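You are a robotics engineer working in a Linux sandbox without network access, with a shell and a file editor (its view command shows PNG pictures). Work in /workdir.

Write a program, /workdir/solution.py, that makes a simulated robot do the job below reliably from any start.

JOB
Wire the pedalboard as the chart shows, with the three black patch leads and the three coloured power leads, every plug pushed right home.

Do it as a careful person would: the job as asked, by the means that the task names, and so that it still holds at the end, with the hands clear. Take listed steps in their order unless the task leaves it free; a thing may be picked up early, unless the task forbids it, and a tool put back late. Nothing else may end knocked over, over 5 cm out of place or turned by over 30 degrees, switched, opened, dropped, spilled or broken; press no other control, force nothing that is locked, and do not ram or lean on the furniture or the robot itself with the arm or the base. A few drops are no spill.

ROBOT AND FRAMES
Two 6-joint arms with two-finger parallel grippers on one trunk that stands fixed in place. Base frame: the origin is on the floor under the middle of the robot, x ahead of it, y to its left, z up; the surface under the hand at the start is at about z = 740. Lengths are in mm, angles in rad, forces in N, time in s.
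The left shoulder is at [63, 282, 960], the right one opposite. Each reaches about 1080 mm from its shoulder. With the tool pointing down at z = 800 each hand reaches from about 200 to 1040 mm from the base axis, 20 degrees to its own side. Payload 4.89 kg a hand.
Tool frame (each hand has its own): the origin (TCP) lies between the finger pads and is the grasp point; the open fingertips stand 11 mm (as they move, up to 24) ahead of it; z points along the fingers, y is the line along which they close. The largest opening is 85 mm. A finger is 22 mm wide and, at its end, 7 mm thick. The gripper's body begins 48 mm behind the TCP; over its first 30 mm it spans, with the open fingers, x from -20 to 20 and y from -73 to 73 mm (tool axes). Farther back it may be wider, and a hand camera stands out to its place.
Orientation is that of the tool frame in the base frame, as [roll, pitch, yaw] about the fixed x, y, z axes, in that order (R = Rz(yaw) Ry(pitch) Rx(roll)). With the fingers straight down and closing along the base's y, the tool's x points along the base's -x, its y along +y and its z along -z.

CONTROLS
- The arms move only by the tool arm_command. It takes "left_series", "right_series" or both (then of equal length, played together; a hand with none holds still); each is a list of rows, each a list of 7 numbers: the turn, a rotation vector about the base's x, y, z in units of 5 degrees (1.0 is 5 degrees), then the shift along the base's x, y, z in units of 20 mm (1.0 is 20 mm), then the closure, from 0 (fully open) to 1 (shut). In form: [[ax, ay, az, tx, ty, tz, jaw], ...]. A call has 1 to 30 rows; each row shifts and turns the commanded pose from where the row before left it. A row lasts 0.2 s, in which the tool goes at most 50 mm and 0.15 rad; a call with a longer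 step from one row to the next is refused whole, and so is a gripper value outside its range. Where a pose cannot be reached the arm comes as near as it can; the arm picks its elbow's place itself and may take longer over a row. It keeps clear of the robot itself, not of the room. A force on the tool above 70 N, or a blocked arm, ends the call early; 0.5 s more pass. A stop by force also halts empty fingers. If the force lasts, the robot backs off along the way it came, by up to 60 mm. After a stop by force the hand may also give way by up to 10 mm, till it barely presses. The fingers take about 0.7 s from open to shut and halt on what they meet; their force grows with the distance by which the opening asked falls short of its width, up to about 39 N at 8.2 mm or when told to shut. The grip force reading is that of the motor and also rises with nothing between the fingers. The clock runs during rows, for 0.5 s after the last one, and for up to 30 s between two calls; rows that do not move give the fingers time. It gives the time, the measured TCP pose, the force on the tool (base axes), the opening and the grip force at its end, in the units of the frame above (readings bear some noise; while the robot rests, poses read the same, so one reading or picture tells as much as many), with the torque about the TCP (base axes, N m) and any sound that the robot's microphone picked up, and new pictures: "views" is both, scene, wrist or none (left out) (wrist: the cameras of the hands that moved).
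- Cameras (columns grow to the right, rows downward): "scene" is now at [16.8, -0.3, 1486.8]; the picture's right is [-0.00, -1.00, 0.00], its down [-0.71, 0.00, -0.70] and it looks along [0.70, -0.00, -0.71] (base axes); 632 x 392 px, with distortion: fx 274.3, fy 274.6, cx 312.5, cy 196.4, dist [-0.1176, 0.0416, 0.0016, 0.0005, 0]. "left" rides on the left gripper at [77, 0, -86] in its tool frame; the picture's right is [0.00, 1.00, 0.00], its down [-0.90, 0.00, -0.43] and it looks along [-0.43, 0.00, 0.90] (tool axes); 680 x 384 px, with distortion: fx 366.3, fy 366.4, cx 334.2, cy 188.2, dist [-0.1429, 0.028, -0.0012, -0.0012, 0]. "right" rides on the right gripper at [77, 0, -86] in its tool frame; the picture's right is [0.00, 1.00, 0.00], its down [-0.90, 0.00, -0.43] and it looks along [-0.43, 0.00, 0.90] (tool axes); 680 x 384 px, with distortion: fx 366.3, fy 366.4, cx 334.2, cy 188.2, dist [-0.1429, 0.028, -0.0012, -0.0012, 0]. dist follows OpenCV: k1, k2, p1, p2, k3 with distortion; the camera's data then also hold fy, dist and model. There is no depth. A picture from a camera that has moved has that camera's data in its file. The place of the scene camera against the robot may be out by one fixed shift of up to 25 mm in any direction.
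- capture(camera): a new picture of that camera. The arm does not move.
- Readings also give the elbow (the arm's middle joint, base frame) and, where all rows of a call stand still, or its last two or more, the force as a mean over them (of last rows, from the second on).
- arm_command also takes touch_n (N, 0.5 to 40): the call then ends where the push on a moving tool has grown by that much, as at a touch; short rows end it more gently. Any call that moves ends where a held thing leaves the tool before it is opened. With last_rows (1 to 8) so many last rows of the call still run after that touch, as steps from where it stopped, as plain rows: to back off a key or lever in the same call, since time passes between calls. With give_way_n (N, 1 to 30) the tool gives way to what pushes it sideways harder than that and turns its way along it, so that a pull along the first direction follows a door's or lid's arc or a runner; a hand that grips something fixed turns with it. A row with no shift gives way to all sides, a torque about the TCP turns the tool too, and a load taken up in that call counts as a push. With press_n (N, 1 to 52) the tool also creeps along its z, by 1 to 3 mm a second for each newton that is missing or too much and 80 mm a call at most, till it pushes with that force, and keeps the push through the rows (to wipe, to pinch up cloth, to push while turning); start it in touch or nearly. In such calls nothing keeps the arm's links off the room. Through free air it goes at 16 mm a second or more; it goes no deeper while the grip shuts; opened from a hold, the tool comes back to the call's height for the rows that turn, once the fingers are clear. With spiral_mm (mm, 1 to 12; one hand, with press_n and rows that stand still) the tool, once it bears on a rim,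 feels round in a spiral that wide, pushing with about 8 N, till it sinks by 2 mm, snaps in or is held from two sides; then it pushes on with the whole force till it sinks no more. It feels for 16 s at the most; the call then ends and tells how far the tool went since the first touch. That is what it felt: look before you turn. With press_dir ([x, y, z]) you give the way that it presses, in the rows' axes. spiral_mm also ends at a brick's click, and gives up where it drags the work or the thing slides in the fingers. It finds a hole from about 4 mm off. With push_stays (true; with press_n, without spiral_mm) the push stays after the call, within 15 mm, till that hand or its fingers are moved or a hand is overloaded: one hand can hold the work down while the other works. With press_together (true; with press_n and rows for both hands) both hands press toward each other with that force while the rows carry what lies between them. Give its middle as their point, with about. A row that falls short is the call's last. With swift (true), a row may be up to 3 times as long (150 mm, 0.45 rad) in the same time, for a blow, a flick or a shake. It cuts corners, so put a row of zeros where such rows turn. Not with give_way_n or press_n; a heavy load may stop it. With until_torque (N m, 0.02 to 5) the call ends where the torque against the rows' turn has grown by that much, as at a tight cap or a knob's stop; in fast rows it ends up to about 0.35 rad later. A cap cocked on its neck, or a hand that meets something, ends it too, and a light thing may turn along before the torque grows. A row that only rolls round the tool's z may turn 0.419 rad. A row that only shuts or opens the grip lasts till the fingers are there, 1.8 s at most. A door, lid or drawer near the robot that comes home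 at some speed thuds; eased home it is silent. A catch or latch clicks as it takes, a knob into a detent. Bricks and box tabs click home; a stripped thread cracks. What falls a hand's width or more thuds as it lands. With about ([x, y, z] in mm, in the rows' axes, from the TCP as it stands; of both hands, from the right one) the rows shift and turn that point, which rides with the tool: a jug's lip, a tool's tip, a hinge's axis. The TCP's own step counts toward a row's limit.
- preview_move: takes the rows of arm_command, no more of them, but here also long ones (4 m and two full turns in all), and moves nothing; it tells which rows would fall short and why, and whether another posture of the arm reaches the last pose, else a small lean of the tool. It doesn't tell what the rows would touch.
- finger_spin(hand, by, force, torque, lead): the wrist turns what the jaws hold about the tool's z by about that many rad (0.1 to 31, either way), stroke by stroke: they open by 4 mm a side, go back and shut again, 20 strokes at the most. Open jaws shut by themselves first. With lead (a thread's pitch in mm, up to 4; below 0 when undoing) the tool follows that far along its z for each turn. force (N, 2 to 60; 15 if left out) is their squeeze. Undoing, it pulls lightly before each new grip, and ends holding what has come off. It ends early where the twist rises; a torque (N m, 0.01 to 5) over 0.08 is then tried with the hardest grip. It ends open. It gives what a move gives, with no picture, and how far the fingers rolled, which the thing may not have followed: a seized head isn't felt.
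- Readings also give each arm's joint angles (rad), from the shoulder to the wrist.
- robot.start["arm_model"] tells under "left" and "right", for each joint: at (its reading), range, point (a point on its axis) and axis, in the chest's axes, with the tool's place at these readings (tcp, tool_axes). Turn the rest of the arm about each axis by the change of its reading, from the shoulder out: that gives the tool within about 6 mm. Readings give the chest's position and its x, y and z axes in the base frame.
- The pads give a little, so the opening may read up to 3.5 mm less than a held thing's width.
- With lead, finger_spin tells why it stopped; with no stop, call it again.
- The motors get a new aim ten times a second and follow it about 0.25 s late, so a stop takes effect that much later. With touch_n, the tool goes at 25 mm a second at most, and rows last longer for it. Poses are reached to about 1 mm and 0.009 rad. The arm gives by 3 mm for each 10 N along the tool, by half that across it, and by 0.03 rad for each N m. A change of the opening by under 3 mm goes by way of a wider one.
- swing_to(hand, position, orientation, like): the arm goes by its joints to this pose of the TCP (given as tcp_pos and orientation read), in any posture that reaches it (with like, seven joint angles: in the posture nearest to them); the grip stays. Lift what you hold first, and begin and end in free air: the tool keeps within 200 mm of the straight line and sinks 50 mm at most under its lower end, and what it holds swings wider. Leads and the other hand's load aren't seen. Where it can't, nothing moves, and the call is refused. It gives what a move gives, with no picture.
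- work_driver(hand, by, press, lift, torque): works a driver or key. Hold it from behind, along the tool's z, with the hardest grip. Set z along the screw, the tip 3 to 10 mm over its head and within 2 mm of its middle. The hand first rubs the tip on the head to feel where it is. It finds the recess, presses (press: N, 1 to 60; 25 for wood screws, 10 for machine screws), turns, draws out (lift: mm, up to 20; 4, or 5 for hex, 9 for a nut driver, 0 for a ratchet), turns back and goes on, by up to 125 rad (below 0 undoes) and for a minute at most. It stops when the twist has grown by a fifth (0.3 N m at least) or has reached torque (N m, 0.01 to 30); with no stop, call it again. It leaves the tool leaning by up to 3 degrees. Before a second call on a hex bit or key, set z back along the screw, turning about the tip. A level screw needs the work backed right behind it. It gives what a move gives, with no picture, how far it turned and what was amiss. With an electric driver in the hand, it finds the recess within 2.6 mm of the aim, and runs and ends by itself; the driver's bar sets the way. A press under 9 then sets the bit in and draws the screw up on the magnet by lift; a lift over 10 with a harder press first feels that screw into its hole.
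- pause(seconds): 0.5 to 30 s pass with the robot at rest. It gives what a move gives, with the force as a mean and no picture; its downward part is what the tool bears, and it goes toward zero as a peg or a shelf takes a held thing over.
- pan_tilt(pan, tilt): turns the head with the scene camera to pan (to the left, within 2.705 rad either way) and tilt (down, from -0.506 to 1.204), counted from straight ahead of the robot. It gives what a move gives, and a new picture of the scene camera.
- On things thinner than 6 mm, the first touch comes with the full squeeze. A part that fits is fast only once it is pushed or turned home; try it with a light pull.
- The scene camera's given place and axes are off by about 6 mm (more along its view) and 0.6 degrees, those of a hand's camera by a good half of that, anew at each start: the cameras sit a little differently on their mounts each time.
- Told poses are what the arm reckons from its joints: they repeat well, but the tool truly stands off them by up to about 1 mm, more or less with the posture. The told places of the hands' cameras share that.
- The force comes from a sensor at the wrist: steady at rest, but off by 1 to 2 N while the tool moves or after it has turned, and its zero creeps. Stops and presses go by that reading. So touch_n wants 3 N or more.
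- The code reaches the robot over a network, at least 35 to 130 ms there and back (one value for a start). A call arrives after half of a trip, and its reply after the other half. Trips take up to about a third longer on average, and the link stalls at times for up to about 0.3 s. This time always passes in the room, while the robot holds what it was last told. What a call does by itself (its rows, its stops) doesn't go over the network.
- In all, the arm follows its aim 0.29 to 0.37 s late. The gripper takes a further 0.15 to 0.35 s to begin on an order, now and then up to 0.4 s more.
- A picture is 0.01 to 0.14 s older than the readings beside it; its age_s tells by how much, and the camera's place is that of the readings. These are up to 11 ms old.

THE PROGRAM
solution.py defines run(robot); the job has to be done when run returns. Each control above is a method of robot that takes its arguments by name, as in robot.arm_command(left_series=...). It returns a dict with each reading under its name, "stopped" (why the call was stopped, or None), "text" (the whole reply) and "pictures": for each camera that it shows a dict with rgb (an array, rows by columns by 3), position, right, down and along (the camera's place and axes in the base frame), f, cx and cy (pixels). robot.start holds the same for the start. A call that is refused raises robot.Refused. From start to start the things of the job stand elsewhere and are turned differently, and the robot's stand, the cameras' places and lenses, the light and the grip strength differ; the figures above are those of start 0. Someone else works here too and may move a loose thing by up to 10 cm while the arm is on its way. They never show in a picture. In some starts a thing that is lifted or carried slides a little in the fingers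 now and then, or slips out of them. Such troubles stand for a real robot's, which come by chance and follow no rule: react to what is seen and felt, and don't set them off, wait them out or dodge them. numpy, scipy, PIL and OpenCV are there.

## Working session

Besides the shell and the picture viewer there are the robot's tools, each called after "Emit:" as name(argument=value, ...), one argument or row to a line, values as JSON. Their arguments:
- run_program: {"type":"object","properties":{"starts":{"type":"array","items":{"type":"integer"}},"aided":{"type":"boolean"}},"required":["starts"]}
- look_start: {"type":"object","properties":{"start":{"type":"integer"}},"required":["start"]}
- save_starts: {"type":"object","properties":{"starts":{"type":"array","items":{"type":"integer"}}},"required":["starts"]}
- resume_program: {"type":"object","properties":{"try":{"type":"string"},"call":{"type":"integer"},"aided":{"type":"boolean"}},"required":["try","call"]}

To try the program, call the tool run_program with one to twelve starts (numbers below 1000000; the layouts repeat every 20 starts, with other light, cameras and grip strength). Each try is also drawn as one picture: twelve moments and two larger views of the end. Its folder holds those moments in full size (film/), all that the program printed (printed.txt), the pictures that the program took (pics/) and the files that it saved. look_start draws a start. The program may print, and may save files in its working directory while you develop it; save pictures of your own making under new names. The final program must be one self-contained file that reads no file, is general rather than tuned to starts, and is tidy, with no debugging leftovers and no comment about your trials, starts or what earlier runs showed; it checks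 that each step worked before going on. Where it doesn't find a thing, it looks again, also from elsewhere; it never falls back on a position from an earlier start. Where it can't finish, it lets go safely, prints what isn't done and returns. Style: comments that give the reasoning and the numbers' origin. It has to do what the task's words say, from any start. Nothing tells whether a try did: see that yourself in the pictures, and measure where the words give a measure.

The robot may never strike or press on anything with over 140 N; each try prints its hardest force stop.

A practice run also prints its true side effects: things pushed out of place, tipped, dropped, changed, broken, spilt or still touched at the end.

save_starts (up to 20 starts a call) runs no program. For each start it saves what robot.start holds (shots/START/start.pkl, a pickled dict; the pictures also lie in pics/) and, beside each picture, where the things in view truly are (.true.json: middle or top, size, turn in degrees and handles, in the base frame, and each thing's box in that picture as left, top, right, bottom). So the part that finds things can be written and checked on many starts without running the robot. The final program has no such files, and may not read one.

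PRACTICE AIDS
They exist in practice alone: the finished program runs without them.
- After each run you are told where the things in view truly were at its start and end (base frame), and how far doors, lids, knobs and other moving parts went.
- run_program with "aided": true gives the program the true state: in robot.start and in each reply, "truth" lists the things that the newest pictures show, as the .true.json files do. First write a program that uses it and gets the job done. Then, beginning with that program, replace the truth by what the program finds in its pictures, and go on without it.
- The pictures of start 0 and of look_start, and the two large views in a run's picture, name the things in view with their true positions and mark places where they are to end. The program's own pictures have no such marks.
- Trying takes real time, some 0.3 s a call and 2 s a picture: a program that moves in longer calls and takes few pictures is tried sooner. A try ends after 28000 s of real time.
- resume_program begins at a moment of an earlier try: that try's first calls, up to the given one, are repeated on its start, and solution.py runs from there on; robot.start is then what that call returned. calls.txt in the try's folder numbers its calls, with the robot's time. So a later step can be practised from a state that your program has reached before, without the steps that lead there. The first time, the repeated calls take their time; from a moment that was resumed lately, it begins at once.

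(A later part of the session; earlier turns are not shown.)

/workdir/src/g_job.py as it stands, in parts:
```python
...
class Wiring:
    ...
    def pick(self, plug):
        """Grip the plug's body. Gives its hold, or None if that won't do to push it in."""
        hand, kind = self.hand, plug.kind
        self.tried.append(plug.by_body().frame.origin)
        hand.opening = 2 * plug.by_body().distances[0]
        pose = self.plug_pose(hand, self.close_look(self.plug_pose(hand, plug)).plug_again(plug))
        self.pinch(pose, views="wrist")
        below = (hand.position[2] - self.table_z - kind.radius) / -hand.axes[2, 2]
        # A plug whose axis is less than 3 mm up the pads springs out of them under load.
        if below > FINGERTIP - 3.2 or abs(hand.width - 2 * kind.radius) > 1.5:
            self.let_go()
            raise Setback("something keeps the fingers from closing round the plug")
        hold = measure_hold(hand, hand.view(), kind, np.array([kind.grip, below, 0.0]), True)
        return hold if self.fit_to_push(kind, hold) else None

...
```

```bash
cd /workdir && cat src/a_head.py src/d_table.py src/f_plug.py
```

```text
"""Wire the pedalboard: three black patch leads and three coloured power leads.

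The board is found with the head camera. Each hand camera is then calibrated on the row of
sockets. Plug after plug is found on the table, gripped from above, led low over the table to
its socket and pushed in level. Lengths are in mm, angles in rad, forces in N.
"""
from contextlib import suppress
from dataclasses import dataclass

import cv2
import numpy as np
from scipy import ndimage
from scipy.optimize import least_squares, minimize
from scipy.spatial.transform import Rotation

DEG = np.pi / 180
UP = np.array([0.0, 0.0, 1.0])
TABLE_Z = 740.0                 # from the brief; the fingertips feel for the exact height

# The board's frame: origin on the table under the middle of the socket faces, x into the
# board, y to the left. Its measures were taken from hand-camera pictures, to about 0.2 mm.
SOCKET_HEIGHT = 43.0
SOCKET_Y = {
    "FUZZ IN": 205, "FUZZ 9V": 175, "FUZZ OUT": 145,
    "CHORUS IN": 100, "CHORUS 9V": 70, "CHORUS OUT": 40,
    "ECHO IN": -5, "ECHO 9V": -35, "ECHO OUT": -65,
    "RETURN": -112, "POWER ECHO": -144, "POWER CHORUS": -174, "POWER FUZZ": -204,
}
PEDAL_Y = {"orange": 175, "blue": 70, "green": -35}
PEDAL_HALF_WIDTH, PEDAL_DEPTH, PEDAL_FOOT, PEDAL_TOP, KNOB_TOP = 45, 112, 23, 65, 85
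BOARD_FRONT, BOARD_BACK, BOARD_HALF_WIDTH = -4, 124, 235

# OpenCV hue (0 to 180) of each colour's paint and plastic, and how far a colour cast moves it.
HUES = {"orange": (10, 10), "green": (60, 24), "blue": (105, 14)}


@dataclass(frozen=True)
class Kind:
    """A kind of lead. Its plugs are a metal pin, a body and a black sleeve, in that order."""
    colour: str
    cable: float                # length from sleeve to sleeve
    pin: float = 10.0
    body: float = 24.0
    radius: float = 5.0
    grip: float = 15.5          # behind the body's front: keeps the 22 mm fingers off the pedal
    drag: float = 5.5           # the force at which it slides in, as read at the wrist
    side: int = -1              # the side of the board (1: left) on which it is looked for first


SLEEVE = 10.0
PATCH = Kind("black", 230, pin=30.0, body=34.0, radius=6.5, grip=17.5, drag=10.5, side=1)
GREEN, BLUE, ORANGE = Kind("green", 274), Kind("blue", 394), Kind("orange", 514)

# The chart: "Black patch leads: OUT to the next IN, the last to RETURN. Power leads go by
# colour." Each lead goes to its farther socket first, so that its other plug trails onto bare
# table; the short loops are laid before the long ones that pass over them.
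WIRING = [
    (PATCH, "RETURN", "ECHO OUT"), (PATCH, "ECHO IN", "CHORUS OUT"),
    (PATCH, "CHORUS IN", "FUZZ OUT"), (GREEN, "ECHO 9V", "POWER ECHO"),
    (BLUE, "CHORUS 9V", "POWER CHORUS"), (ORANGE, "FUZZ 9V", "POWER FUZZ"),
]


class Setback(Exception):
    """A step didn't work; it is tried again after a fresh look."""


# ---------------------------------------------------------------- finding the leads

MAP_HEIGHT = 5.0        # maps are drawn at about the height of a lying plug's axis
TRACE_STEP = 4.0
STRETCH = box(np.arange(-10, 10.1), [0], [0])       # as much of a cable as the fingers hold


@dataclass
class Site:
    """A place to grip a lead. Its frame is under the fingers' middle, with x along the lead."""
    frame: Frame
    distances: tuple            # from the lead's axis to each open finger, the best one first
    beyond: float = 0.0         # the length of cable between it and the nearer plug


@dataclass
class Plug:
    """A plug on the table. Its frame is at the body's front end, with x along the pin."""
    kind: Kind
    frame: Frame
    score: float

    def tail(self):
        return self.frame.world([-self.kind.body - SLEEVE, 0.0, 0.0])

    def by_body(self):
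        return Site(self.frame.moved(-self.kind.grip, 0), (self.kind.radius + 3.25,))

    def by_pin(self):
        return Site(self.frame.moved(14 + self.kind.pin / 10, 0), (6.0, 4.5))


def plug_parts(kind):
    """Points on and beside a plug's parts; of the body, those that a cable wouldn't cover."""
    def area(start, end, inner, outer, sides=(1, -1)):
        return box(np.arange(start + 0.5, end), np.kron(sides, np.arange(inner + 0.5, outer)), [0])

    rear, radius = -kind.body, kind.radius
    return {"body": area(rear, 0, 2, radius), "sleeve": area(rear - SLEEVE + 1, rear, 0, 2),
            "left": area(rear, 0, radius, radius + 3, [1]),
            "right": area(rear, 0, radius, radius + 3, [-1]),
            "ends": np.vstack([area(0, 3, 3.5, radius), area(rear - 3, rear, 0, radius)]),
            "pin": area(2, kind.pin - 1, 0, 2), "beside pin": area(2, kind.pin - 1, 4, 6)}


class TableMap:
    """What lies on the table within an area, at 1 mm a cell, from views of one hand camera.

    Each cell's colour is taken as a ratio to the bare table round it, so that neither the light
    nor the camera's colour cast matters.
    """

    def __init__(self, views, corners, table_z, hiding):
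        self.origin = np.r_[np.floor(corners.min(0)[:2]), table_z + MAP_HEIGHT]
        far = corners.max(0)
        self.points = grid(np.arange(self.origin[0], far[0]), np.arange(self.origin[1], far[1]),
                           self.origin[2:])[:, :, 0]
        total, weights = np.zeros(self.points.shape), np.zeros(self.points.shape[:2])
        pale, eyes = np.zeros(weights.shape, bool), np.zeros(total.shape)
        for view in views:
            shown = view.sample(view.unhidden(hiding), self.points) > 0.999
            if shown[::4, ::4].any():
                rgb = view.sample(view.rgb, self.points) + 1
                nearness = 100 / np.linalg.norm(self.points - view.position, axis=2)
                weight = nearness ** 12 * ramp(depth_in(shown), 0, 20) ** 3
                total += weight[..., None] * rgb / self.ground(rgb, shown)
                eyes += weight[..., None] * view.position
                weights += weight
                red = blurred(rgb[..., 0], 2)       # the table's own sheen stays under 1.3
                pale |= shown & (red > 1.35 * np.median(red[shown]))
        self.seen, self.card = weights > 0, self.cards(pale)
        eyes[self.seen] /= weights[self.seen, None]
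        eyes[~self.seen] = views[-1].position
        self.sight = self.points - eyes
        self.ratio = np.ones(self.points.shape, np.float32)
        self.ratio[self.seen] = total[self.seen] / weights[self.seen, None]
        self.ratio = blurred(self.ratio, 0.6)
        # Blur smears colour wide; half of the strongest chroma nearby marks the true outline.
        chroma = np.ptp(self.ratio, axis=2) / np.sqrt(self.ratio.max(2))
        self.cables = {}
        for colour, sure in colour_maps(self.ratio, 0.13).items():
            strongest = ndimage.maximum_filter(blurred(sure * chroma, 0.8), 11)
            self.cables[colour] = ramp(sure * chroma / np.maximum(strongest, 0.2), 0.2, 0.8)
        self.brightness = self.ratio.mean(2)
        coloured = np.max(list(self.cables.values()), axis=0)
        self.cables["black"] = ramp(self.ratio.max(2), 0.72, 0.45)
        self.metal = ramp(self.ratio.min(2), 0.9, 1.25) * (1 - coloured)
        bright = ramp(self.brightness, 1.15, 1.35)
        self.taken = np.max([coloured, self.cables["black"], bright, ~self.seen], axis=0)

    @staticmethod
    def ground(rgb, shown):
        """The median colour over 76 mm, which is the table's wherever only leads lie."""
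        small, known = np.minimum(rgb[::4, ::4], 255).astype(np.uint8), shown[::4, ::4]
        spread = blurred(small * known[..., None], 10) / (blurred(known, 10)[..., None] + 1e-9)
        small[~known] = spread[~known]
        return cv2.resize(blurred(cv2.medianBlur(small, 19), 1), shown.shape[::-1]) + 0.5

    @staticmethod
    def cards(pale):
        """The cells of pale things too large to be plugs, with what is printed on them."""
        labels, _ = ndimage.label(ndimage.binary_opening(pale, iterations=2))
        large = (np.bincount(labels.ravel()) > 2000)[labels] & (labels > 0)
        return depth_in(depth_in(~large) < 50) > 38

    def at(self, layer, points):
        cells = np.moveaxis(points[..., :2] - self.origin[:2], -1, 0)
        return ndimage.map_coordinates(layer, cells, output=float, order=1)

    def slant(self, point):
        """How far the line of sight to a point runs sideways for each mm that it falls."""
        sight = np.array([self.at(self.sight[..., k], point[None])[0] for k in range(3)])
        return sight * [1, 1, 0] / -sight[2] if sight[2] < -100 else np.zeros(3)

    def shown(self, point):
        """Where the map shows a point that is above the table."""
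        height = point[2] - self.origin[2]
        return point + height * (self.slant(point) - UP)

    def footing(self, site):
        """The area (mm2) of other things under the fingers, and each one's best distance there."""
        sole = box(np.arange(-12, 12.1), np.arange(-0.5, 8), [0])   # 22 by 7 mm and a margin
        soles = sole + np.outer(site.distances, [0, 1, 0])[:, None]
        areas = np.array([ramp(self.at(self.taken, site.frame.world(soles * [1, side, 1])),
                               0.5, 0.95).sum(1) for side in (1, -1)])
        best = (areas + np.arange(len(soles))).argmin(1)
        return areas[[0, 1], best].sum(), np.take(site.distances, best)

    def wall(self, board):
        """Points along the foot of a wall to the left of the board; none where there is none.

        It shows as the one shadow line that runs straight through the whole map.
        """
        shade = blurred(self.brightness, 2)
        best, foot = 0.1, np.zeros((0, 3))
        for yaw in np.arange(-24, 24.1, 0.75) * DEG:
            lines = board.moved(0, 0, yaw).world(
                grid(np.arange(-400, 500, 10), np.arange(380, 850, 2), [0])[:, :, 0])
            inside = lines - 25 * heading(board.yaw + yaw + np.pi / 2)
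            darker = np.clip(self.at(shade, inside) - self.at(shade, lines), 0, 0.3)
            darker *= self.at(self.seen.astype(float), lines) > 0.99
            strength = np.sort(darker, axis=0)[-35]     # what holds over 350 mm: no lead does
            if strength.max() > best:
                best, foot = strength.max(), lines[:, strength.argmax()]
        return foot

    def plugs(self, kind):
        """The plugs of this kind that lie on the table, surest first."""
        body = self.metal if kind is PATCH else self.cables[kind.colour]
        parts = plug_parts(kind)

        def signs(places):
            """How plainly body, sleeve and pin show at each of these places (x, y, yaw)."""
            x, y, yaw = np.transpose(places)[..., None]

            def mean(layer, part):
                points = x + 1j * y + np.exp(1j * yaw) * (parts[part] @ [1, 1j, 0])
                return self.at(layer, np.stack([points.real, points.imag], -1)).mean(-1)

            # The barer side counts for more, since another plug may lie against this one.
            barer, other = np.sort([mean(body, "left"), mean(body, "right")], axis=0)
            around = 0.6 * barer + 0.18 * other + 0.22 * mean(body, "ends")
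            pin = mean(self.brightness, "pin") - mean(self.brightness, "beside pin")
            return np.stack([mean(body, "body") - around, mean(self.cables["black"], "sleeve"),
                             np.tanh(2 * pin)], -1)

        def score(places):
            return signs(places) @ [1.0, 0.15, 0.15]

        # A cable fades in the narrow blur, and a broad patch of colour stays in the wide one.
        thick = blurred(body, kind.radius / 2) - 0.6 * blurred(body, 3 * kind.radius)
        spots = (thick > 0.45) & (thick == ndimage.maximum_filter(thick, 9)) & ~self.card
        spots = self.points[spots][np.argsort(-thick[spots])][:40] * [1, 1, 0]
        # Two bodies that touch make one spot, so a plug is looked for to either side of it.
        ways = [box(np.arange(4, kind.body, 4), side * kind.radius * np.arange(0, 2, 0.5),
                    np.arange(-180, 180, 10) * DEG) for side in (1, -1)]
        ways = [Rotation.from_rotvec(way * UP).apply(way) for way in ways]
        found = []
        for guesses in (spot + way for spot in spots for way in ways):
            scores = score(guesses)
            if scores.max() < 0.45:
                continue
            guess = guesses[scores.argmax()]
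            change, best = climb(lambda change: score(guess + change), [1.5, 1.5, 5 * DEG])
            place = guess + change
            frame = Frame(np.r_[place[:2], self.origin[2]], place[2])
            DBG2(kind.colour, frame.origin, round(frame.yaw / DEG), signs(place).round(2).tolist())
            if (signs(place) > [0.33, 0.45, 0.45]).all():   # a plain plug has 0.7 to 0.9 of each
                # Seen aslant, the body's ends show where its top, not its axis, has them.
                back = 0.8 * kind.radius * self.slant(frame.origin) @ heading(frame.yaw)
                found.append(Plug(kind, frame.moved(-back, 0), best))
        plugs = []
        for plug in sorted(found, key=lambda plug: -plug.score):
            middle = plug.frame.world([-kind.body / 2, 0, 0])
            offsets = [other.frame.local(middle) + [kind.body / 2, 0, 0] for other in plugs]
            if all(abs(x) > 0.8 * kind.body or abs(y) > 1.3 * kind.radius for x, y, _ in offsets):
                plugs.append(plug)
        return plugs

    def trace(self, start, yaw, colour, length):
        """The smooth line of that length that best follows a cable from start on (beam search).

        Bends cost, so the line goes straight through crossings and short hidden stretches.
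        """
        layer = blurred(self.cables[colour], 1.2)
        bends = np.array([-0.5, -0.32, -0.18, -0.07, 0.0, 0.07, 0.18, 0.32, 0.5])
        lines, yaws, scores = start[None, None], np.array([yaw]), np.zeros(1)
        for _ in range(round(length / TRACE_STEP)):
            parent = np.repeat(np.arange(len(yaws)), len(bends))
            bend = np.tile(bends, len(yaws))
            yaws = yaws[parent] + bend
            ends = lines[parent, -1] + TRACE_STEP * np.c_[np.cos(yaws), np.sin(yaws), 0 * yaws]
            scores = scores[parent] + self.at(layer, ends) - 3 * bend ** 2
            if lines.shape[1] > 3:          # no stretch of cable counts twice
                gaps = np.linalg.norm(lines[parent, :-3] - ends[:, None], axis=2)
                scores -= 0.7 * (gaps.min(1) < 3)
            order = np.argsort(-scores)
            states = np.c_[ends[:, :2] / 1.5, yaws / 0.15].round()[order]
            keep = order[np.sort(np.unique(states, axis=0, return_index=True)[1])[:300]]
            lines = np.concatenate([lines[parent[keep]], ends[keep, None]], axis=1)
            yaws, scores = yaws[keep], scores[keep]
        return lines[0]

    def cable_sites(self, line, colour):
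        """The straight, uncrossed and plainly seen stretches in the first half of a line."""
        for index in range(3, len(line) // 2):
            frame = Frame(line[index], np.arctan2(*(line[index + 2] - line[index - 2])[1::-1]))
            if (self.at(self.cables[colour], frame.world(STRETCH)).mean() > 0.6
                    and np.linalg.norm(line[index + 10:] - line[index], axis=1).min() > 8):
                yield Site(frame, (7.0, 5.5, 4.0, 3.0), index * TRACE_STEP)

    def cable_again(self, site, colour):
        """A site on a cable, taken from another map, as this one shows it."""
        layer, frame = blurred(self.cables[colour], 2), site.frame
        change, score = climb(lambda x: self.at(layer, frame.moved(0, *x).world(STRETCH)).mean(),
                              [2, 8 * DEG])
        DBG('cable', site.beyond, frame.origin, change, round(score, 2))
        if score < 0.35 or abs(change[0]) > 10:
            raise Setback("the cable isn't where it was seen")
        return Site(frame.moved(0, *change), site.distances, site.beyond)

    def plug_again(self, plug):
        """A plug from another map as this one shows it."""
        for seen in self.plugs(plug.kind):
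            x, y, _ = plug.frame.local(seen.frame.origin)
            if abs(x) < 12 and abs(y) < 7 and np.cos(seen.frame.yaw - plug.frame.yaw) > 0.94:
                DBG('pick', seen.frame.origin, np.array([x, y]), round(seen.frame.yaw / DEG), round(seen.score, 2))
                TRUE('plug', seen.frame.origin)
                return seen
        raise Setback("the plug isn't where it was seen")


# ---------------------------------------------------------------- a plug seen from behind

PROFILE_STEP = 0.1
SLEEVE_SHARE = 0.72     # the sleeve's radius where it meets the body, as a part of the body's


def profile(view, points, across):
    """The logarithm of the colour along a line of points, averaged over a width of 2 mm."""
    band = points[:, None] + np.linspace(-1, 1, 9)[:, None] * across
    return np.log(view.sample(view.rgb, band).mean(1) + 10)


def rise(values):
    """How much the values grow from the 1.2 mm before each point to the 1.2 mm after it."""
    count = round(1.2 / PROFILE_STEP)
    kernel = np.r_[np.ones(count), 0, -np.ones(count)] / count
    return np.convolve(np.pad(values, count, "edge"), kernel, "valid")


def rear_edge(colours, kind):
    """How strongly the black sleeve gives way to the body at each point: 0.7 or more if so."""
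    brightest, dullest = colours.max(1), colours.min(1)
    return rise(brightest if kind is PATCH else 2 * brightest - dullest)


def front_mark(colours, kind):
    """A mark near the plug's tip: its place along and over the axis, and its strength by point.

    That is the dark ring on a patch plug's pin, or the end of a power plug's coloured body.
    """
    if kind is not PATCH:
        return (-0.5, kind.radius), rise(colours.min(1))
    grey = ndimage.gaussian_filter1d(colours.mean(1), 2)
    return (21.6, 3.2), ndimage.grey_closing(grey, round(3 / PROFILE_STEP)) - grey


def on_plug(hold, along, over=0.0):
    """In the tool frame, the point that lies so far along and over a held plug's axis.

    hold is [how far the body's front is ahead of the TCP, how far the axis is below the TCP, how
    much the pin points up].
    """
    ahead, below, pitch = hold
    forward = np.array([-np.cos(pitch), 0, -np.sin(pitch)])
    upward = np.array([np.sin(pitch), 0, -np.cos(pitch)])
    return np.multiply.outer(ahead + along, forward) + over * upward + [0, 0, below]


def measure_hold(hand, view, kind, guess, on_table):
    """How the plug sits in the fingers (see on_plug), from two marks on it; None if none is there.

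    One view of two marks leaves one of the three numbers open. While the plug is on the table,
    the lower end of its body settles that; later the hold that is nearest to guess is taken.
    """
    def world(points):
        return points @ hand.axes.T + hand.position

    rear = (-kind.body, SLEEVE_SHARE * kind.radius)
    along = np.arange(-kind.body - 10, kind.pin + 22, PROFILE_STEP)
    points = world(on_plug(guess, along, rear[1]))
    colours = profile(view, points, hand.axes[:, 1])
    edges = rear_edge(colours, kind) * (along < -kind.body + 10)
    DBG('edge', edges.max().round(2))
    if edges.max() < 0.45:
        return None
    marks = [(rear, points[edges.argmax()])]
    front, strengths = front_mark(colours, kind)
    expected = along[edges.argmax()] + front[0] - rear[0] + front[1] - rear[1]
    # The ring is unmistakable and shows a tilt; the body's end is less so, among the sockets.
    strengths *= abs(along - expected) < (18 if kind is PATCH else 6 if on_table else 3.4)
    if strengths.max() > 0.25:
        marks.append((front, points[strengths.argmax()]))
    elif kind is PATCH:
        return None

    def misses(hold):
        rows = [view.project(world(on_plug(hold, *mark)))[1] - view.project(seen)[1]
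                for mark, seen in marks]
        if not on_table:
            return np.r_[rows, 0.3 * (hold - guess) / [1, 1, 3 * DEG]]
        lowest = on_plug(hold, np.array([-kind.body, 0]))[:, 2].max()
        return np.r_[rows, lowest - guess[1], hold[2] / (15 * DEG)]

    hold = least_squares(misses, guess, x_scale=[1, 1, DEG]).x
    DBG('hold', hold[:2], round(hold[2] / DEG, 1), strengths.max().round(2))
    return hold


def measure_gap(view, board, name, kind):
    """How far the body of the plug in a socket stands off the face, or None if there is none."""
    along = np.arange(-kind.body - kind.pin - 2, -kind.body + 6, PROFILE_STEP)
    height, across = SOCKET_HEIGHT + SLEEVE_SHARE * kind.radius, heading(board.yaw + np.pi / 2)
    line = board.world(box(along, [SOCKET_Y[name]], [height]))
    edges = max((rear_edge(profile(view, line + aside * across, across), kind) - 0.05 * abs(aside)
                 for aside in (0, -2, 2, -4, 4)), key=np.max)
    DBG2('gap', name, edges.max().round(2), round(-kind.body - along[edges.argmax()], 1))
    return -kind.body - along[edges.argmax()] if edges.max() > 0.4 else None
```

```bash
cd /workdir && python dev/brief.py '019_*' | sed 's/ h\[[^]]*\] [-0-9.]*//g; s/hole \[[^]]*\] //g; s/something keeps the fingers from closing round the plug/KEEP/g' | cut -c1-600; cat dev/vs.py
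```

```text
## 019_start61
ECHO 9V: v57 [pinch 3.8 w10.0] {KEEP} v61 [pinch 2.0 w10.0] {KEEP} v64 CABLE 12.0 1 v65 [pinch 0.2 w2.8] v69 [pinch 0.4 w10.8] v70 v71 push(3 lack -0.1 F8.4) v72 gap-0.2 
CHORUS 9V: v81 PIN 0.0 0 v82 [pinch 0.2 w5.6] v86 {the plug isn't where it was seen} v89 [pinch 0.2 w9.6] v90 v91 push(4 lack 0.1 F13.1) v92 gap0.09 
inspect: v118 -0.2 -0.3 -0.3 -0.2 -0.1 0.1 0.0 0.3 0.2 0.1 0.1 0.4 {All twelve plugs are home.} 
> 311 t=743.3 r=1559 arm r n F 13.9 16.5 17.6 14.7 19.1 17.1 8.4 13.1 13.1 12.6 9.8 11.8
## 019_start62
ECHO 9V: v57 [pinch 3.9 w10.0] {KEEP} v60 CABLE 12.0 0 v61 [pinch 0.4 w2.3] v65 [pinch 0.2 w10.0] v66 v67 push(4 lack -0.5 F11.0) v68 gap-0.6 
inspect: v112 -0.2 -0.3 -0.2 -0.2 0.1 0.4 -0.1 -0.2 -0.0 -0.2 -0.2 -0.0 {All twelve plugs are home.} 
> 301 t=713.7 r=1436 arm r n F 16.4 12.4 13.4 16.3 16.7 19.8 11.0 12.9 7.9 11.2 10.7 11.3
## 019_start64
CHORUS 9V: v70 [pinch 0.4 w10.0] v71 v74 PIN 0.0 2 v75 [pinch 0.5 w5.7] v79 [pinch 0.3 w10.0] v80 v81 push(4 lack 0.3 F12.9) v82 gap0.79 
FUZZ 9V: v92 [pinch 0.5 w10.0] v93 v97 [pinch 0.2 w10.0] v98 v101 [pinch -0.5 w10.0] v102 v103 push(3 lack -0.1 F9.2) v104 gap-0.4 
inspect: v112 0.0 0.2 0.0 0.2 0.1 0.4 0.2 0.4 0.4 0.2 0.4 0.4 {All twelve plugs are home.} 
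> 300 t=732.9 r=1525 arm l n F 13.2 17.9 13.5 12.8 18.4 16.4 12.5 15.1 12.9 10.6 9.2 13.7
## 019_start65
RETURN: v11 [pinch 3.4 w12.8] {KEEP} v15 [pinch 0.1 w12.8] v16 v17 push(6 lack -3.2 F11.8) v18 gap-0.8 
ECHO OUT: v21 [pinch 0.0 w12.8] v22 v23 hole None push(8 lack -6.0 F16.1) v24 gap-0.5 
CHORUS 9V: v73 CABLE 12.0 0 v74 [pinch 0.4 w2.8] v78 [pinch 0.4 w10.0] v79 v80 push(4 lack -0.3 F12.9) v81 gap-1.7 
inspect: v107 -0.1 -0.2 -0.3 0.1 0.1 -0.0 0.2 0.4 0.3 0.3 0.5 0.5 {All twelve plugs are home.} 
> 300 t=684.0 r=1393 arm r n F 11.8 16.1 14.8 15.5 15.2 15.5 9.5 8.9 12.9 12.5 9.2 12.9
## 019_start66
POWER CHORUS: v80 CABLE 96.0 1 v81 [pinch 0.6 w2.7] v83 CABLE 24.0 13 v84 [pinch 2.7 w4.6] STOP#220 {stopped in row 12 (right hand): the held thing left the tool; the comm} v87 [pinch 0.4 w9.9] v88 v89 push(4 lack 0.2 F11.5) v90 gap-1.7 
FUZZ 9V: v94 [pinch 1.6 w9.9] v95 v99 [pinch 2.4 w9.9] {KEEP} v102 CABLE 12.0 1 v103 [pinch 0.5 w2.7] v107 [pinch 0.4 w9.9] v108 v111 [pinch 1.1 w9.9] v112 v113 push(3 lack 0.5 F9.3) v114 gap0.59 
inspect: v122 1.5 1.4 1.6 1.5 1.7 1.8 0.8 0.8 2.0 0.9 0.9 0.9 {All twelve plugs are home.} 
> 328 t=776.4 r=1661 arm l n F 15.3 15.4 13.4 15.7 11.6 16.9 10.7 13.9 11.6 11.5 9.3 9.1
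## 019_start67
CHORUS IN: v36 PIN 0.0 9 v37 [pinch 0.2 w6.1] v41 [pinch 0.1 w12.9] v42 v43 push(5 lack -0.5 F16.6) v44 gap-0.3 
FUZZ OUT: v46 CABLE 72.0 0 v47 {the cable isn't where it was seen} v54 CABLE 92.0 0 v55 [pinch 0.3 w3.0] v65 CABLE 84.0 0 v66 [pinch 8.1 w0.0] {the fingers shut on nothing} v73 CABLE 100.0 37 v74 [pinch 0.3 w3.0] v84 CABLE 68.0 1 v85 [pinch 0.6 w0.0] {the fingers shut on nothing} v92 CABLE 92.0 30 v93 [pinch 0.5 w3.0] v103 CABLE 72.0 0 v104 [pinch 1.8 w0.0] {the fingers shut on nothing} v111 CABLE 68.0 15 v112 {the cable isn't where it was seen} v119 CABLE 88.0 4 v120 [pinch 0.0 w3.0] v130 CABLE 68.0 5 v131 [pinch 11.4 w0.0] {the fingers shut on nothing} 
unplug: v132 <pop> 
FUZZ 9V: v195 [pinch 0.2 w9.9] v196 v200 [pinch 0.0 w9.9] v201 v204 [pinch 4.1 w9.5] {KEEP} v207 [pinch 1.2 w9.9] v208 v209 push(3 lack 0.6 F11.1) v210 gap0.59 
POWER FUZZ: v214 PIN 0.0 0 v215 [pinch 1.0 w5.3] v217 PIN 0.0 0 v218 [pinch 0.9 w5.3] v221 {the plug isn't where it was seen} v223 PIN 0.0 0 v224 [pinch 0.9 w5.7] v226 PIN 0.0 0 v227 [pinch 1.0 w5.7] v230 {the plug isn't where it was seen} v232 PIN 0.0 0 v233 [pinch 1.0 w5.7] v235 PIN 0.0 0 v236 [pinch 0.9 w5.7] v238 CABLE 80.0 1 v239 [pinch 1.0 w1.5] v246 {no part of the orange lead is within reach} 
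unplug: v247 <pop> 
inspect: v265 1.6 2.8 1.4 1.2 1.7 1.8 1.0 0.9 1.0 1.0 1.1 1.5 v266 push(5 lack 0.0 F25.4 NOSNAP) v267 gap0.90 
inspect: v269 1.8 1.6 1.6 1.4 1.8 2.0 1.1 1.2 1.4 1.2 1.4 1.5 {All twelve plugs are home.} 
> 662 t=1655.3 r=2927 arm l  F 15.4 18.8 14.4 15.3 16.6 19.4 17.8 12.3 8.8 9.0 11.9 11.1 9.7 11.5 25.4
## 019_start69
CHORUS 9V: v70 [pinch 0.2 w10.1] v71 v75 [pinch 2.0 w10.1] {KEEP} v78 PIN 0.0 0 v79 [pinch 0.3 w5.1] v83 [pinch 0.2 w10.1] v84 v85 push(3 lack 0.9 F10.2) v86 gap0.39 
inspect: v112 0.5 0.6 0.6 0.6 0.7 0.9 0.4 0.5 0.4 0.3 0.4 0.7 {All twelve plugs are home.} 
> 300 t=685.4 r=1329 arm r n F 13.1 15.4 14.0 15.7 15.9 13.8 10.5 15.6 10.2 11.8 16.8 9.5
## 019_start70
CHORUS 9V: v69 CABLE 12.0 0 v70 [pinch 0.3 w2.3] v74 [pinch 0.2 w9.9] v75 v76 push(3 lack 0.3 F9.0) v77 gap0.59 
inspect: v103 0.5 0.4 0.5 0.5 0.6 1.1 0.4 0.6 0.5 0.3 0.3 0.5 {All twelve plugs are home.} 
> 273 t=647.8 r=1325 arm r n F 15.5 11.9 16.8 15.0 14.8 11.9 12.7 10.4 9.0 12.7 11.2 10.8
## 019_start71
inspect: v99 -1.0 -0.8 -0.9 -0.8 -0.5 -0.6 -0.4 -0.6 -0.3 -0.6 -0.1 -0.1 {All twelve plugs are home.} 
> 264 t=594.5 r=1222 arm r n F 17.0 12.6 17.7 15.9 14.9 14.1 11.9 12.8 12.1 9.0 9.4 12.3
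## 019_start74
RETURN: v11 [pinch 0.0 w12.8] v12 v22 [pinch 0.3 w12.8] v23 v24 push(5 lack -0.9 F13.6) v25 gap-0.6 
ECHO 9V: v61 [pinch 0.3 w9.9] v62 v63 hole None push(3 lack 1.7 F12.6) v64 gap1.99 
CHORUS 9V: v73 CABLE 40.0 0 v74 [pinch 0.1 w2.9] v78 [pinch 0.4 w9.9] v79 v80 push(3 lack 0.1 F12.0) v81 gap0.39 
FUZZ 9V: v90 CABLE 20.0 0 v91 [pinch 0.8 w2.9] v94 CABLE 36.0 0 v95 [pinch 3.0 w0.6] v98 CABLE 12.0 0 v99 [pinch 0.3 w1.9] v103 [pinch 0.3 w9.9] v104 v105 push(3 lack 0.4 F11.6) v106 gap0.39 
inspect: v114 0.1 0.2 0.0 0.0 0.4 0.5 0.3 0.5 0.4 0.5 0.6 0.7 {All twelve plugs are home.} 
> 315 t=756.2 r=1480 arm r n F 13.6 17.1 15.8 15.4 15.7 17.1 12.6 9.8 12.0 14.9 11.6 9.3
## 019_start75
inspect: v104 -0.2 -0.3 -0.4 -0.2 -0.2 0.1 0.0 -0.2 -0.1 -0.0 -0.0 0.4 {All twelve plugs are home.} 
> 280 t=627.3 r=1371 arm r n F 15.8 14.8 14.1 14.2 16.8 16.4 13.1 10.3 14.3 13.1 8.9 10.4
## 019_start78
ECHO 9V: v57 [pinch 0.2 w10.0] v58 v62 [pinch 3.7 w10.0] {KEEP} v65 CABLE 20.0 8 v66 [pinch 0.1 w2.0] v69 [pinch 0.3 w9.6] v70 v71 push(4 lack -0.1 F11.8) v72 gap0.09 
inspect: v116 0.5 0.3 0.5 0.6 0.6 0.9 -0.1 0.1 0.1 -0.2 -0.3 0.2 {All twelve plugs are home.} 
> 313 t=745.4 r=1554 arm r n F 13.8 15.0 16.7 18.3 15.3 15.4 11.8 12.3 12.3 10.8 11.0 9.1
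import sys,pickle,cv2,numpy as np
# vs.py cols scale run:view,view ...   (optional crop x0,x1,y0,y1 via env)
import os
cols,sc=int(sys.argv[1]),float(sys.argv[2]); ims=[]
crop=eval(os.environ.get('CROP','0,680,0,384'))
for a in sys.argv[3:]:
    r,vs=a.split(':')
    for v in vs.split(','):
        im=pickle.load(open(f'/workdir/runs/{r}/view{int(v):03d}.pkl','rb'))['picture']['rgb'][::-1,::-1,::-1]
        im=im[crop[2]:crop[3],crop[0]:crop[1]]
        im=(255*(im/255.)**.75).astype(np.uint8)
        im=cv2.resize(im,None,fx=sc,fy=sc,interpolation=cv2.INTER_CUBIC if sc>=1 else cv2.INTER_AREA)
        cv2.putText(im,f'{r.split("start")[1]}:{v}',(3,14),0,.5,(0,255,255),1); ims.append(cv2.copyMakeBorder(im,0,2,0,2,0))
while len(ims)%cols: ims.append(np.zeros_like(ims[0]))
cv2.imwrite('/workdir/v/a.png',np.vstack([np.hstack(ims[i:i+cols]) for i in range(0,len(ims),cols)]))
```

```bash
cd /workdir && ls runs/020_start80 | grep -v view | head -20; ls runs/020_start80/film; python dev/vs.py 2 1.2 020_start80:149,151,152,157 && cp v/a.png v/b.png; python dev/vs.py 2 1.2 020_start86:289,290,291,292
```

```text
calls.txt
film
film.png
log.txt
pics
printed.txt
solution.py
00_0s.png
01_39s.png
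02_104s.png
03_159s.png
04_239s.png
05_340s.png
06_526s.png
07_732s.png
08_916s.png
09_1074s.png
10_1299s.png
11_1462s.png
```

View /workdir/v/b.png

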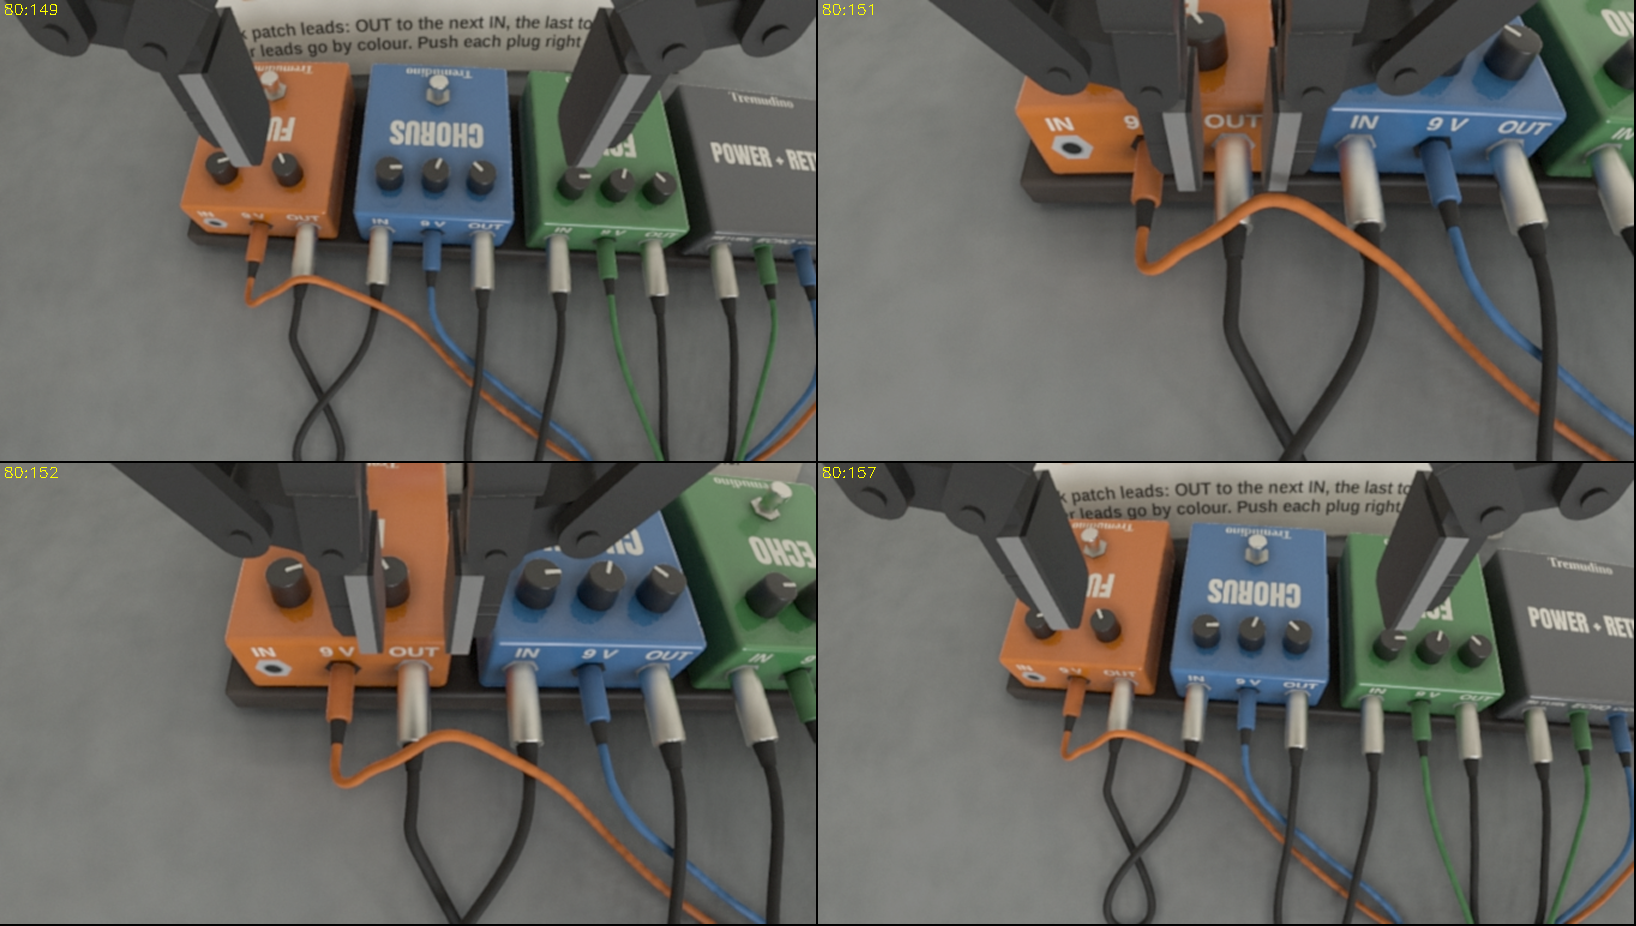

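View /workdir/v/a.png

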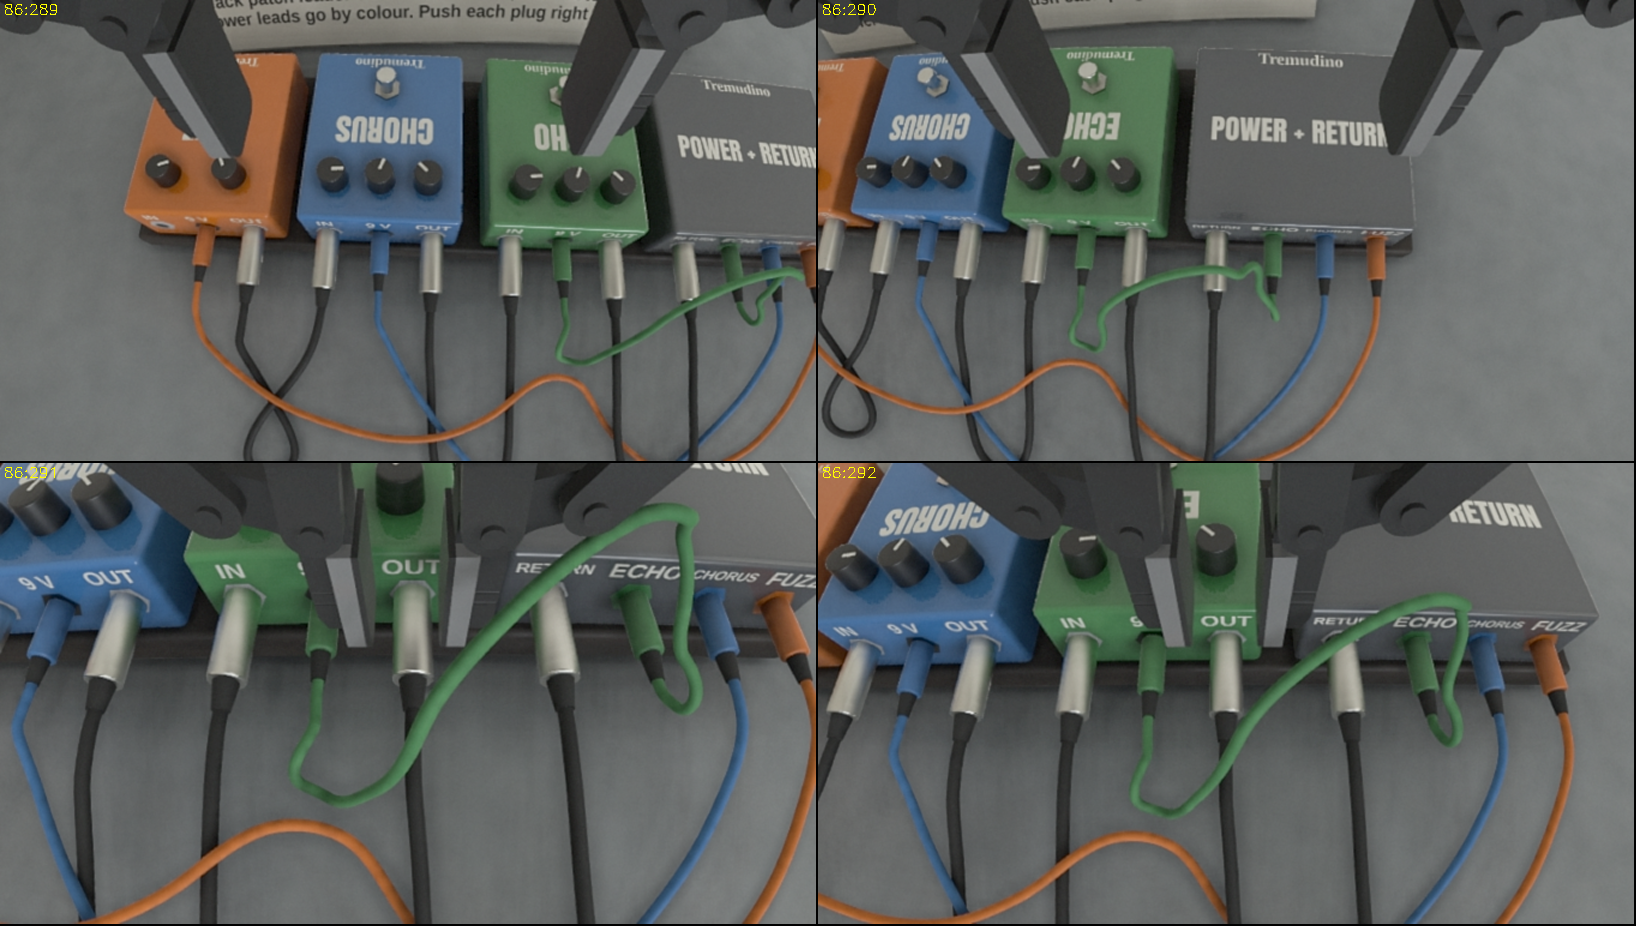

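```bash
cd /workdir && cat src/e_hand.py; grep -n -A22 'view 70\b\|view070\|^v70\| 70 ' runs/020_start86/log.txt | head -5; grep -n 'push' runs/020_start86/log.txt | sed -n 35,50p
```

```text
# ---------------------------------------------------------------- the hands

FULL_OPENING = 85.0
FINGERTIP = 24.0                # ahead of the TCP, with the fingers nearly shut
CAMERA_AT, CAMERA_ALONG = np.array([77.0, 0.0, -86.0]), np.array([-0.43, 0.0, 0.903])
ROW_TIME, MOST_ROWS, ROW_TURN = 0.2, 30, 0.13
JOINT_PLAY = np.repeat([0.6, 0.005], 3)         # how nearly a commanded pose is reached


class Hand:
    """One arm with its gripper and camera."""

    def __init__(self, robot, side):
        self.robot, self.side = robot, side
        self.outward = 1 if side == "left" else -1
        self.mount, self.calibrated = np.zeros(6), False
        model = robot.start["arm_model"][side]
        joints, across = np.array(model["point"]), np.array(model["axis"][1])
        self.shoulder = joints[0] + robot.start["chest position"]
        self.arm_length = sum(np.linalg.norm(np.cross(joints[k + 1] - joints[k], across))
                              for k in (2, 3))
        to_tool = model["tcp"] - joints[5]
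        self.wrist_links = (np.linalg.norm(joints[5] - joints[4]),
                            np.linalg.norm(np.cross(to_tool, model["axis"][6])),
                            abs(to_tool @ model["axis"][6]))
        self.most_roll = model["range"][6][1] - 0.06
        self.read(robot.start)
        self.opening = self.width
        self.aim = self.measured_pose(0.0)

    def read(self, reply):
        def own(name):
            return np.array(reply[f"{self.side}_{name}"])

        self.position, self.force, self.width = own("tcp_pos"), own("wrist_force"), own("width")
        self.axes = Rotation.from_euler("xyz", own("orientation")).as_matrix()
        self.heard = str(reply.get("heard", ""))
        self.picture = (reply.get("pictures") or {}).get(self.side)

    def measured_pose(self, near_yaw):
        fingers = self.axes[:, 2]
        pose = pose_of(self.position, 0.0, np.arccos(min(1.0, -fingers[2])),
                       np.arctan2(fingers[1], fingers[0]))
        level = turn([*pose[4:], 0.0]).T @ self.axes
        pose[3] = near_yaw + wrapped(np.arctan2(-level[1, 0], -level[0, 0]) - near_yaw)
        return pose

    def wrist(self, pose):
        """Where the forearm ends for this pose, and the heading of the arm's upright plane."""
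        aside, ahead, down = self.wrist_links
        fingers = axes_of(pose)[:, 2]
        last = pose[:3] - down * fingers
        out = (last - self.shoulder)[:2]
        skew = np.arcsin(min(1.0, aside / np.linalg.norm(out)))
        azimuth = np.arctan2(out[1], out[0]) + self.outward * skew
        across = heading(azimuth + np.pi / 2)
        link = np.cross(fingers, across)
        return last - ahead * link / np.linalg.norm(link) + self.outward * aside * across, azimuth

    def reaches(self, pose):
        wrist, azimuth = self.wrist(pose)
        return (np.linalg.norm(wrist - self.shoulder) < self.arm_length - 20
                and abs(pose[3] - azimuth) < self.most_roll)

    def play(self, poses, **options):
        """One call, a row for each pose. Gives the reason if it was stopped."""
        rows = []
        for before, after in zip([self.aim, *poses], poses):
            rotation = Rotation.from_matrix(axes_of(after) @ axes_of(before).T).as_rotvec()
            closure = np.clip(1 - self.opening / FULL_OPENING, 0, 1)
            row = np.r_[rotation / (5 * DEG), (after - before)[:3] / 20, closure]
            rows.append(row.round(6).tolist())
        reply = self.robot.arm_command(**{f"{self.side}_series": rows}, **options)
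        self.read(reply)
        # Rows count from the commanded pose. A stop or a row that falls short leaves that where
        # the tool is.
        short = np.linalg.norm(self.position - poses[-1][:3]) > 15
        if reply["stopped"] or short or "out of reach" in reply["text"]:
            nearest = min([self.aim, *poses], key=lambda pose: np.linalg.norm(
                np.r_[pose[:3] - self.position, 100 * (axes_of(pose) - self.axes).ravel()]))
            self.aim = self.measured_pose(nearest[3])
        else:
            self.aim = poses[-1]
        return reply["stopped"]

    def move(self, *targets, speed=200.0, touch=None, look=False):
        """Go through these poses in straight lines, at one speed (mm/s) or one for each line.

        With touch (N) it ends where the push has grown by that much, and tells whether it did.
        """
        # A turn of the wrist shifts the force reading by up to 3.5 N a rad, so a call that feels
        # for a touch turns by 1 rad at most.
        row_turn = 1.0 / MOST_ROWS if touch else ROW_TURN
        poses = [self.aim]
        for target, pace in zip(targets, np.broadcast_to(speed, len(targets))):
            step = target - poses[-1]
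            count = max(np.linalg.norm(step[:3]) / (pace * ROW_TIME),
                        np.linalg.norm(step[3:]) / row_turn, 1)
            poses.extend(np.linspace(poses[-1], target, int(np.ceil(count)) + 1)[1:])
        poses = poses[1:] + poses[-1:] * look       # the arm lags: a still row before a picture
        options = {"touch_n": float(touch)} if touch else {}
        for first in range(0, len(poses), MOST_ROWS):
            if look and first + MOST_ROWS >= len(poses):
                options["views"] = "wrist"
            stopped = self.play(poses[first:first + MOST_ROWS], **options)
            if stopped and touch and "force" in stopped:
                return True
            if stopped:
                raise Setback(stopped)
        return False

    def look(self, *targets, speed=200.0):
        """Go through these poses in free air and give the hand camera's view from the last."""
        self.move(*targets, speed=speed, look=True)
        # What the tool lacks now, beyond the joints' play, is an error in the reckoned aim.
        lack = self.measured_pose(self.aim[3]) - self.aim
        self.aim = self.aim + lack - np.clip(lack, -JOINT_PLAY, JOINT_PLAY)
        return self.view()

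    def grip(self, opening, **options):
        self.opening = opening
        self.play([self.aim], **options)

    def view(self):
        if self.picture is None:
            self.picture = self.robot.capture(camera=self.side)["pictures"][self.side]
        SAVE(self)
        fingers = [part @ self.axes.T + self.position for part in finger_boxes(self.width)]
        return View(self.picture, self.mount, fingers)


def finger_boxes(width):
    """Boxes in the tool frame round each finger and its links, with 2 mm to spare."""
    tip = FINGERTIP - 13 * (width / FULL_OPENING) ** 2       # the tips draw back as they open
    inner = width / 2 - 2
    parts = [box([-13, 13], [inner, inner + 13], [tip - 30, tip + 2]),
             box([-16, 16], [inner, inner + 30], [tip - 60, tip - 27]),
             box([-21, 21], [inner, inner + 50], [tip - 70, tip - 40])]
    return parts + [part * [1, -1, 1] for part in parts]


def viewing_pose(target, distance, yaw, lean):
    """The tool pose that has target in the middle of the hand camera's picture."""
    pose = pose_of(target, yaw, lean)
    return shifted(pose, -axes_of(pose) @ (CAMERA_AT + distance * CAMERA_ALONG))
160:> 70 t=229.3 r=370 arm l n=1  p=[646.4, 75.9, 800.7] F=[0.1, 0.2, -0.1] w=12.9 g=44.6  
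161-> 71 t=231.2 r=374 arm l n=6 {'touch_n': 8.0} p=[658.7, 74.9, 800.7] F=[-1.5, -1.9, -0.4] w=12.9 g=44.9  
162-   # push -25.0 26.3 1.5 False 
163-> 72 t=234.2 r=379 arm l n=11 {'touch_n': 22.49007023423428} p=[681.9, 73.3, 800.8] F=[-9.8, -2.6, 1.8] w=12.9 g=45.1  
164-   # push 1.0 3.1 9.8 False 
828:   # push 4.2 -0.1 9.8 False 
862:   # push -5.0 5.8 6.8 False 
864:   # push 1.0 0.5 8.6 False snap
866:   # push 2.6 -0.1 11.8 False 
868:   # push 4.2 -0.1 15.3 False 
979:   # push -5.0 6.2 4.2 False 
981:   # push 1.0 1.4 6.0 False 
983:   # push 2.6 -0.4 6.3 False snap
985:   # push 4.2 -0.6 11.9 False 
1022:   # push -5.0 8.4 8.9 False 
1024:   # push 1.0 6.6 -2.4 True 
1033:   # push -5.0 6.8 4.8 False 
1035:   # push 1.0 0.9 6.1 False snap
1037:   # push 2.6 0.7 8.9 False 
1148:   # push -5.0 7.8 -0.6 True 
1157:   # push -5.0 6.3 4.1 False 
```

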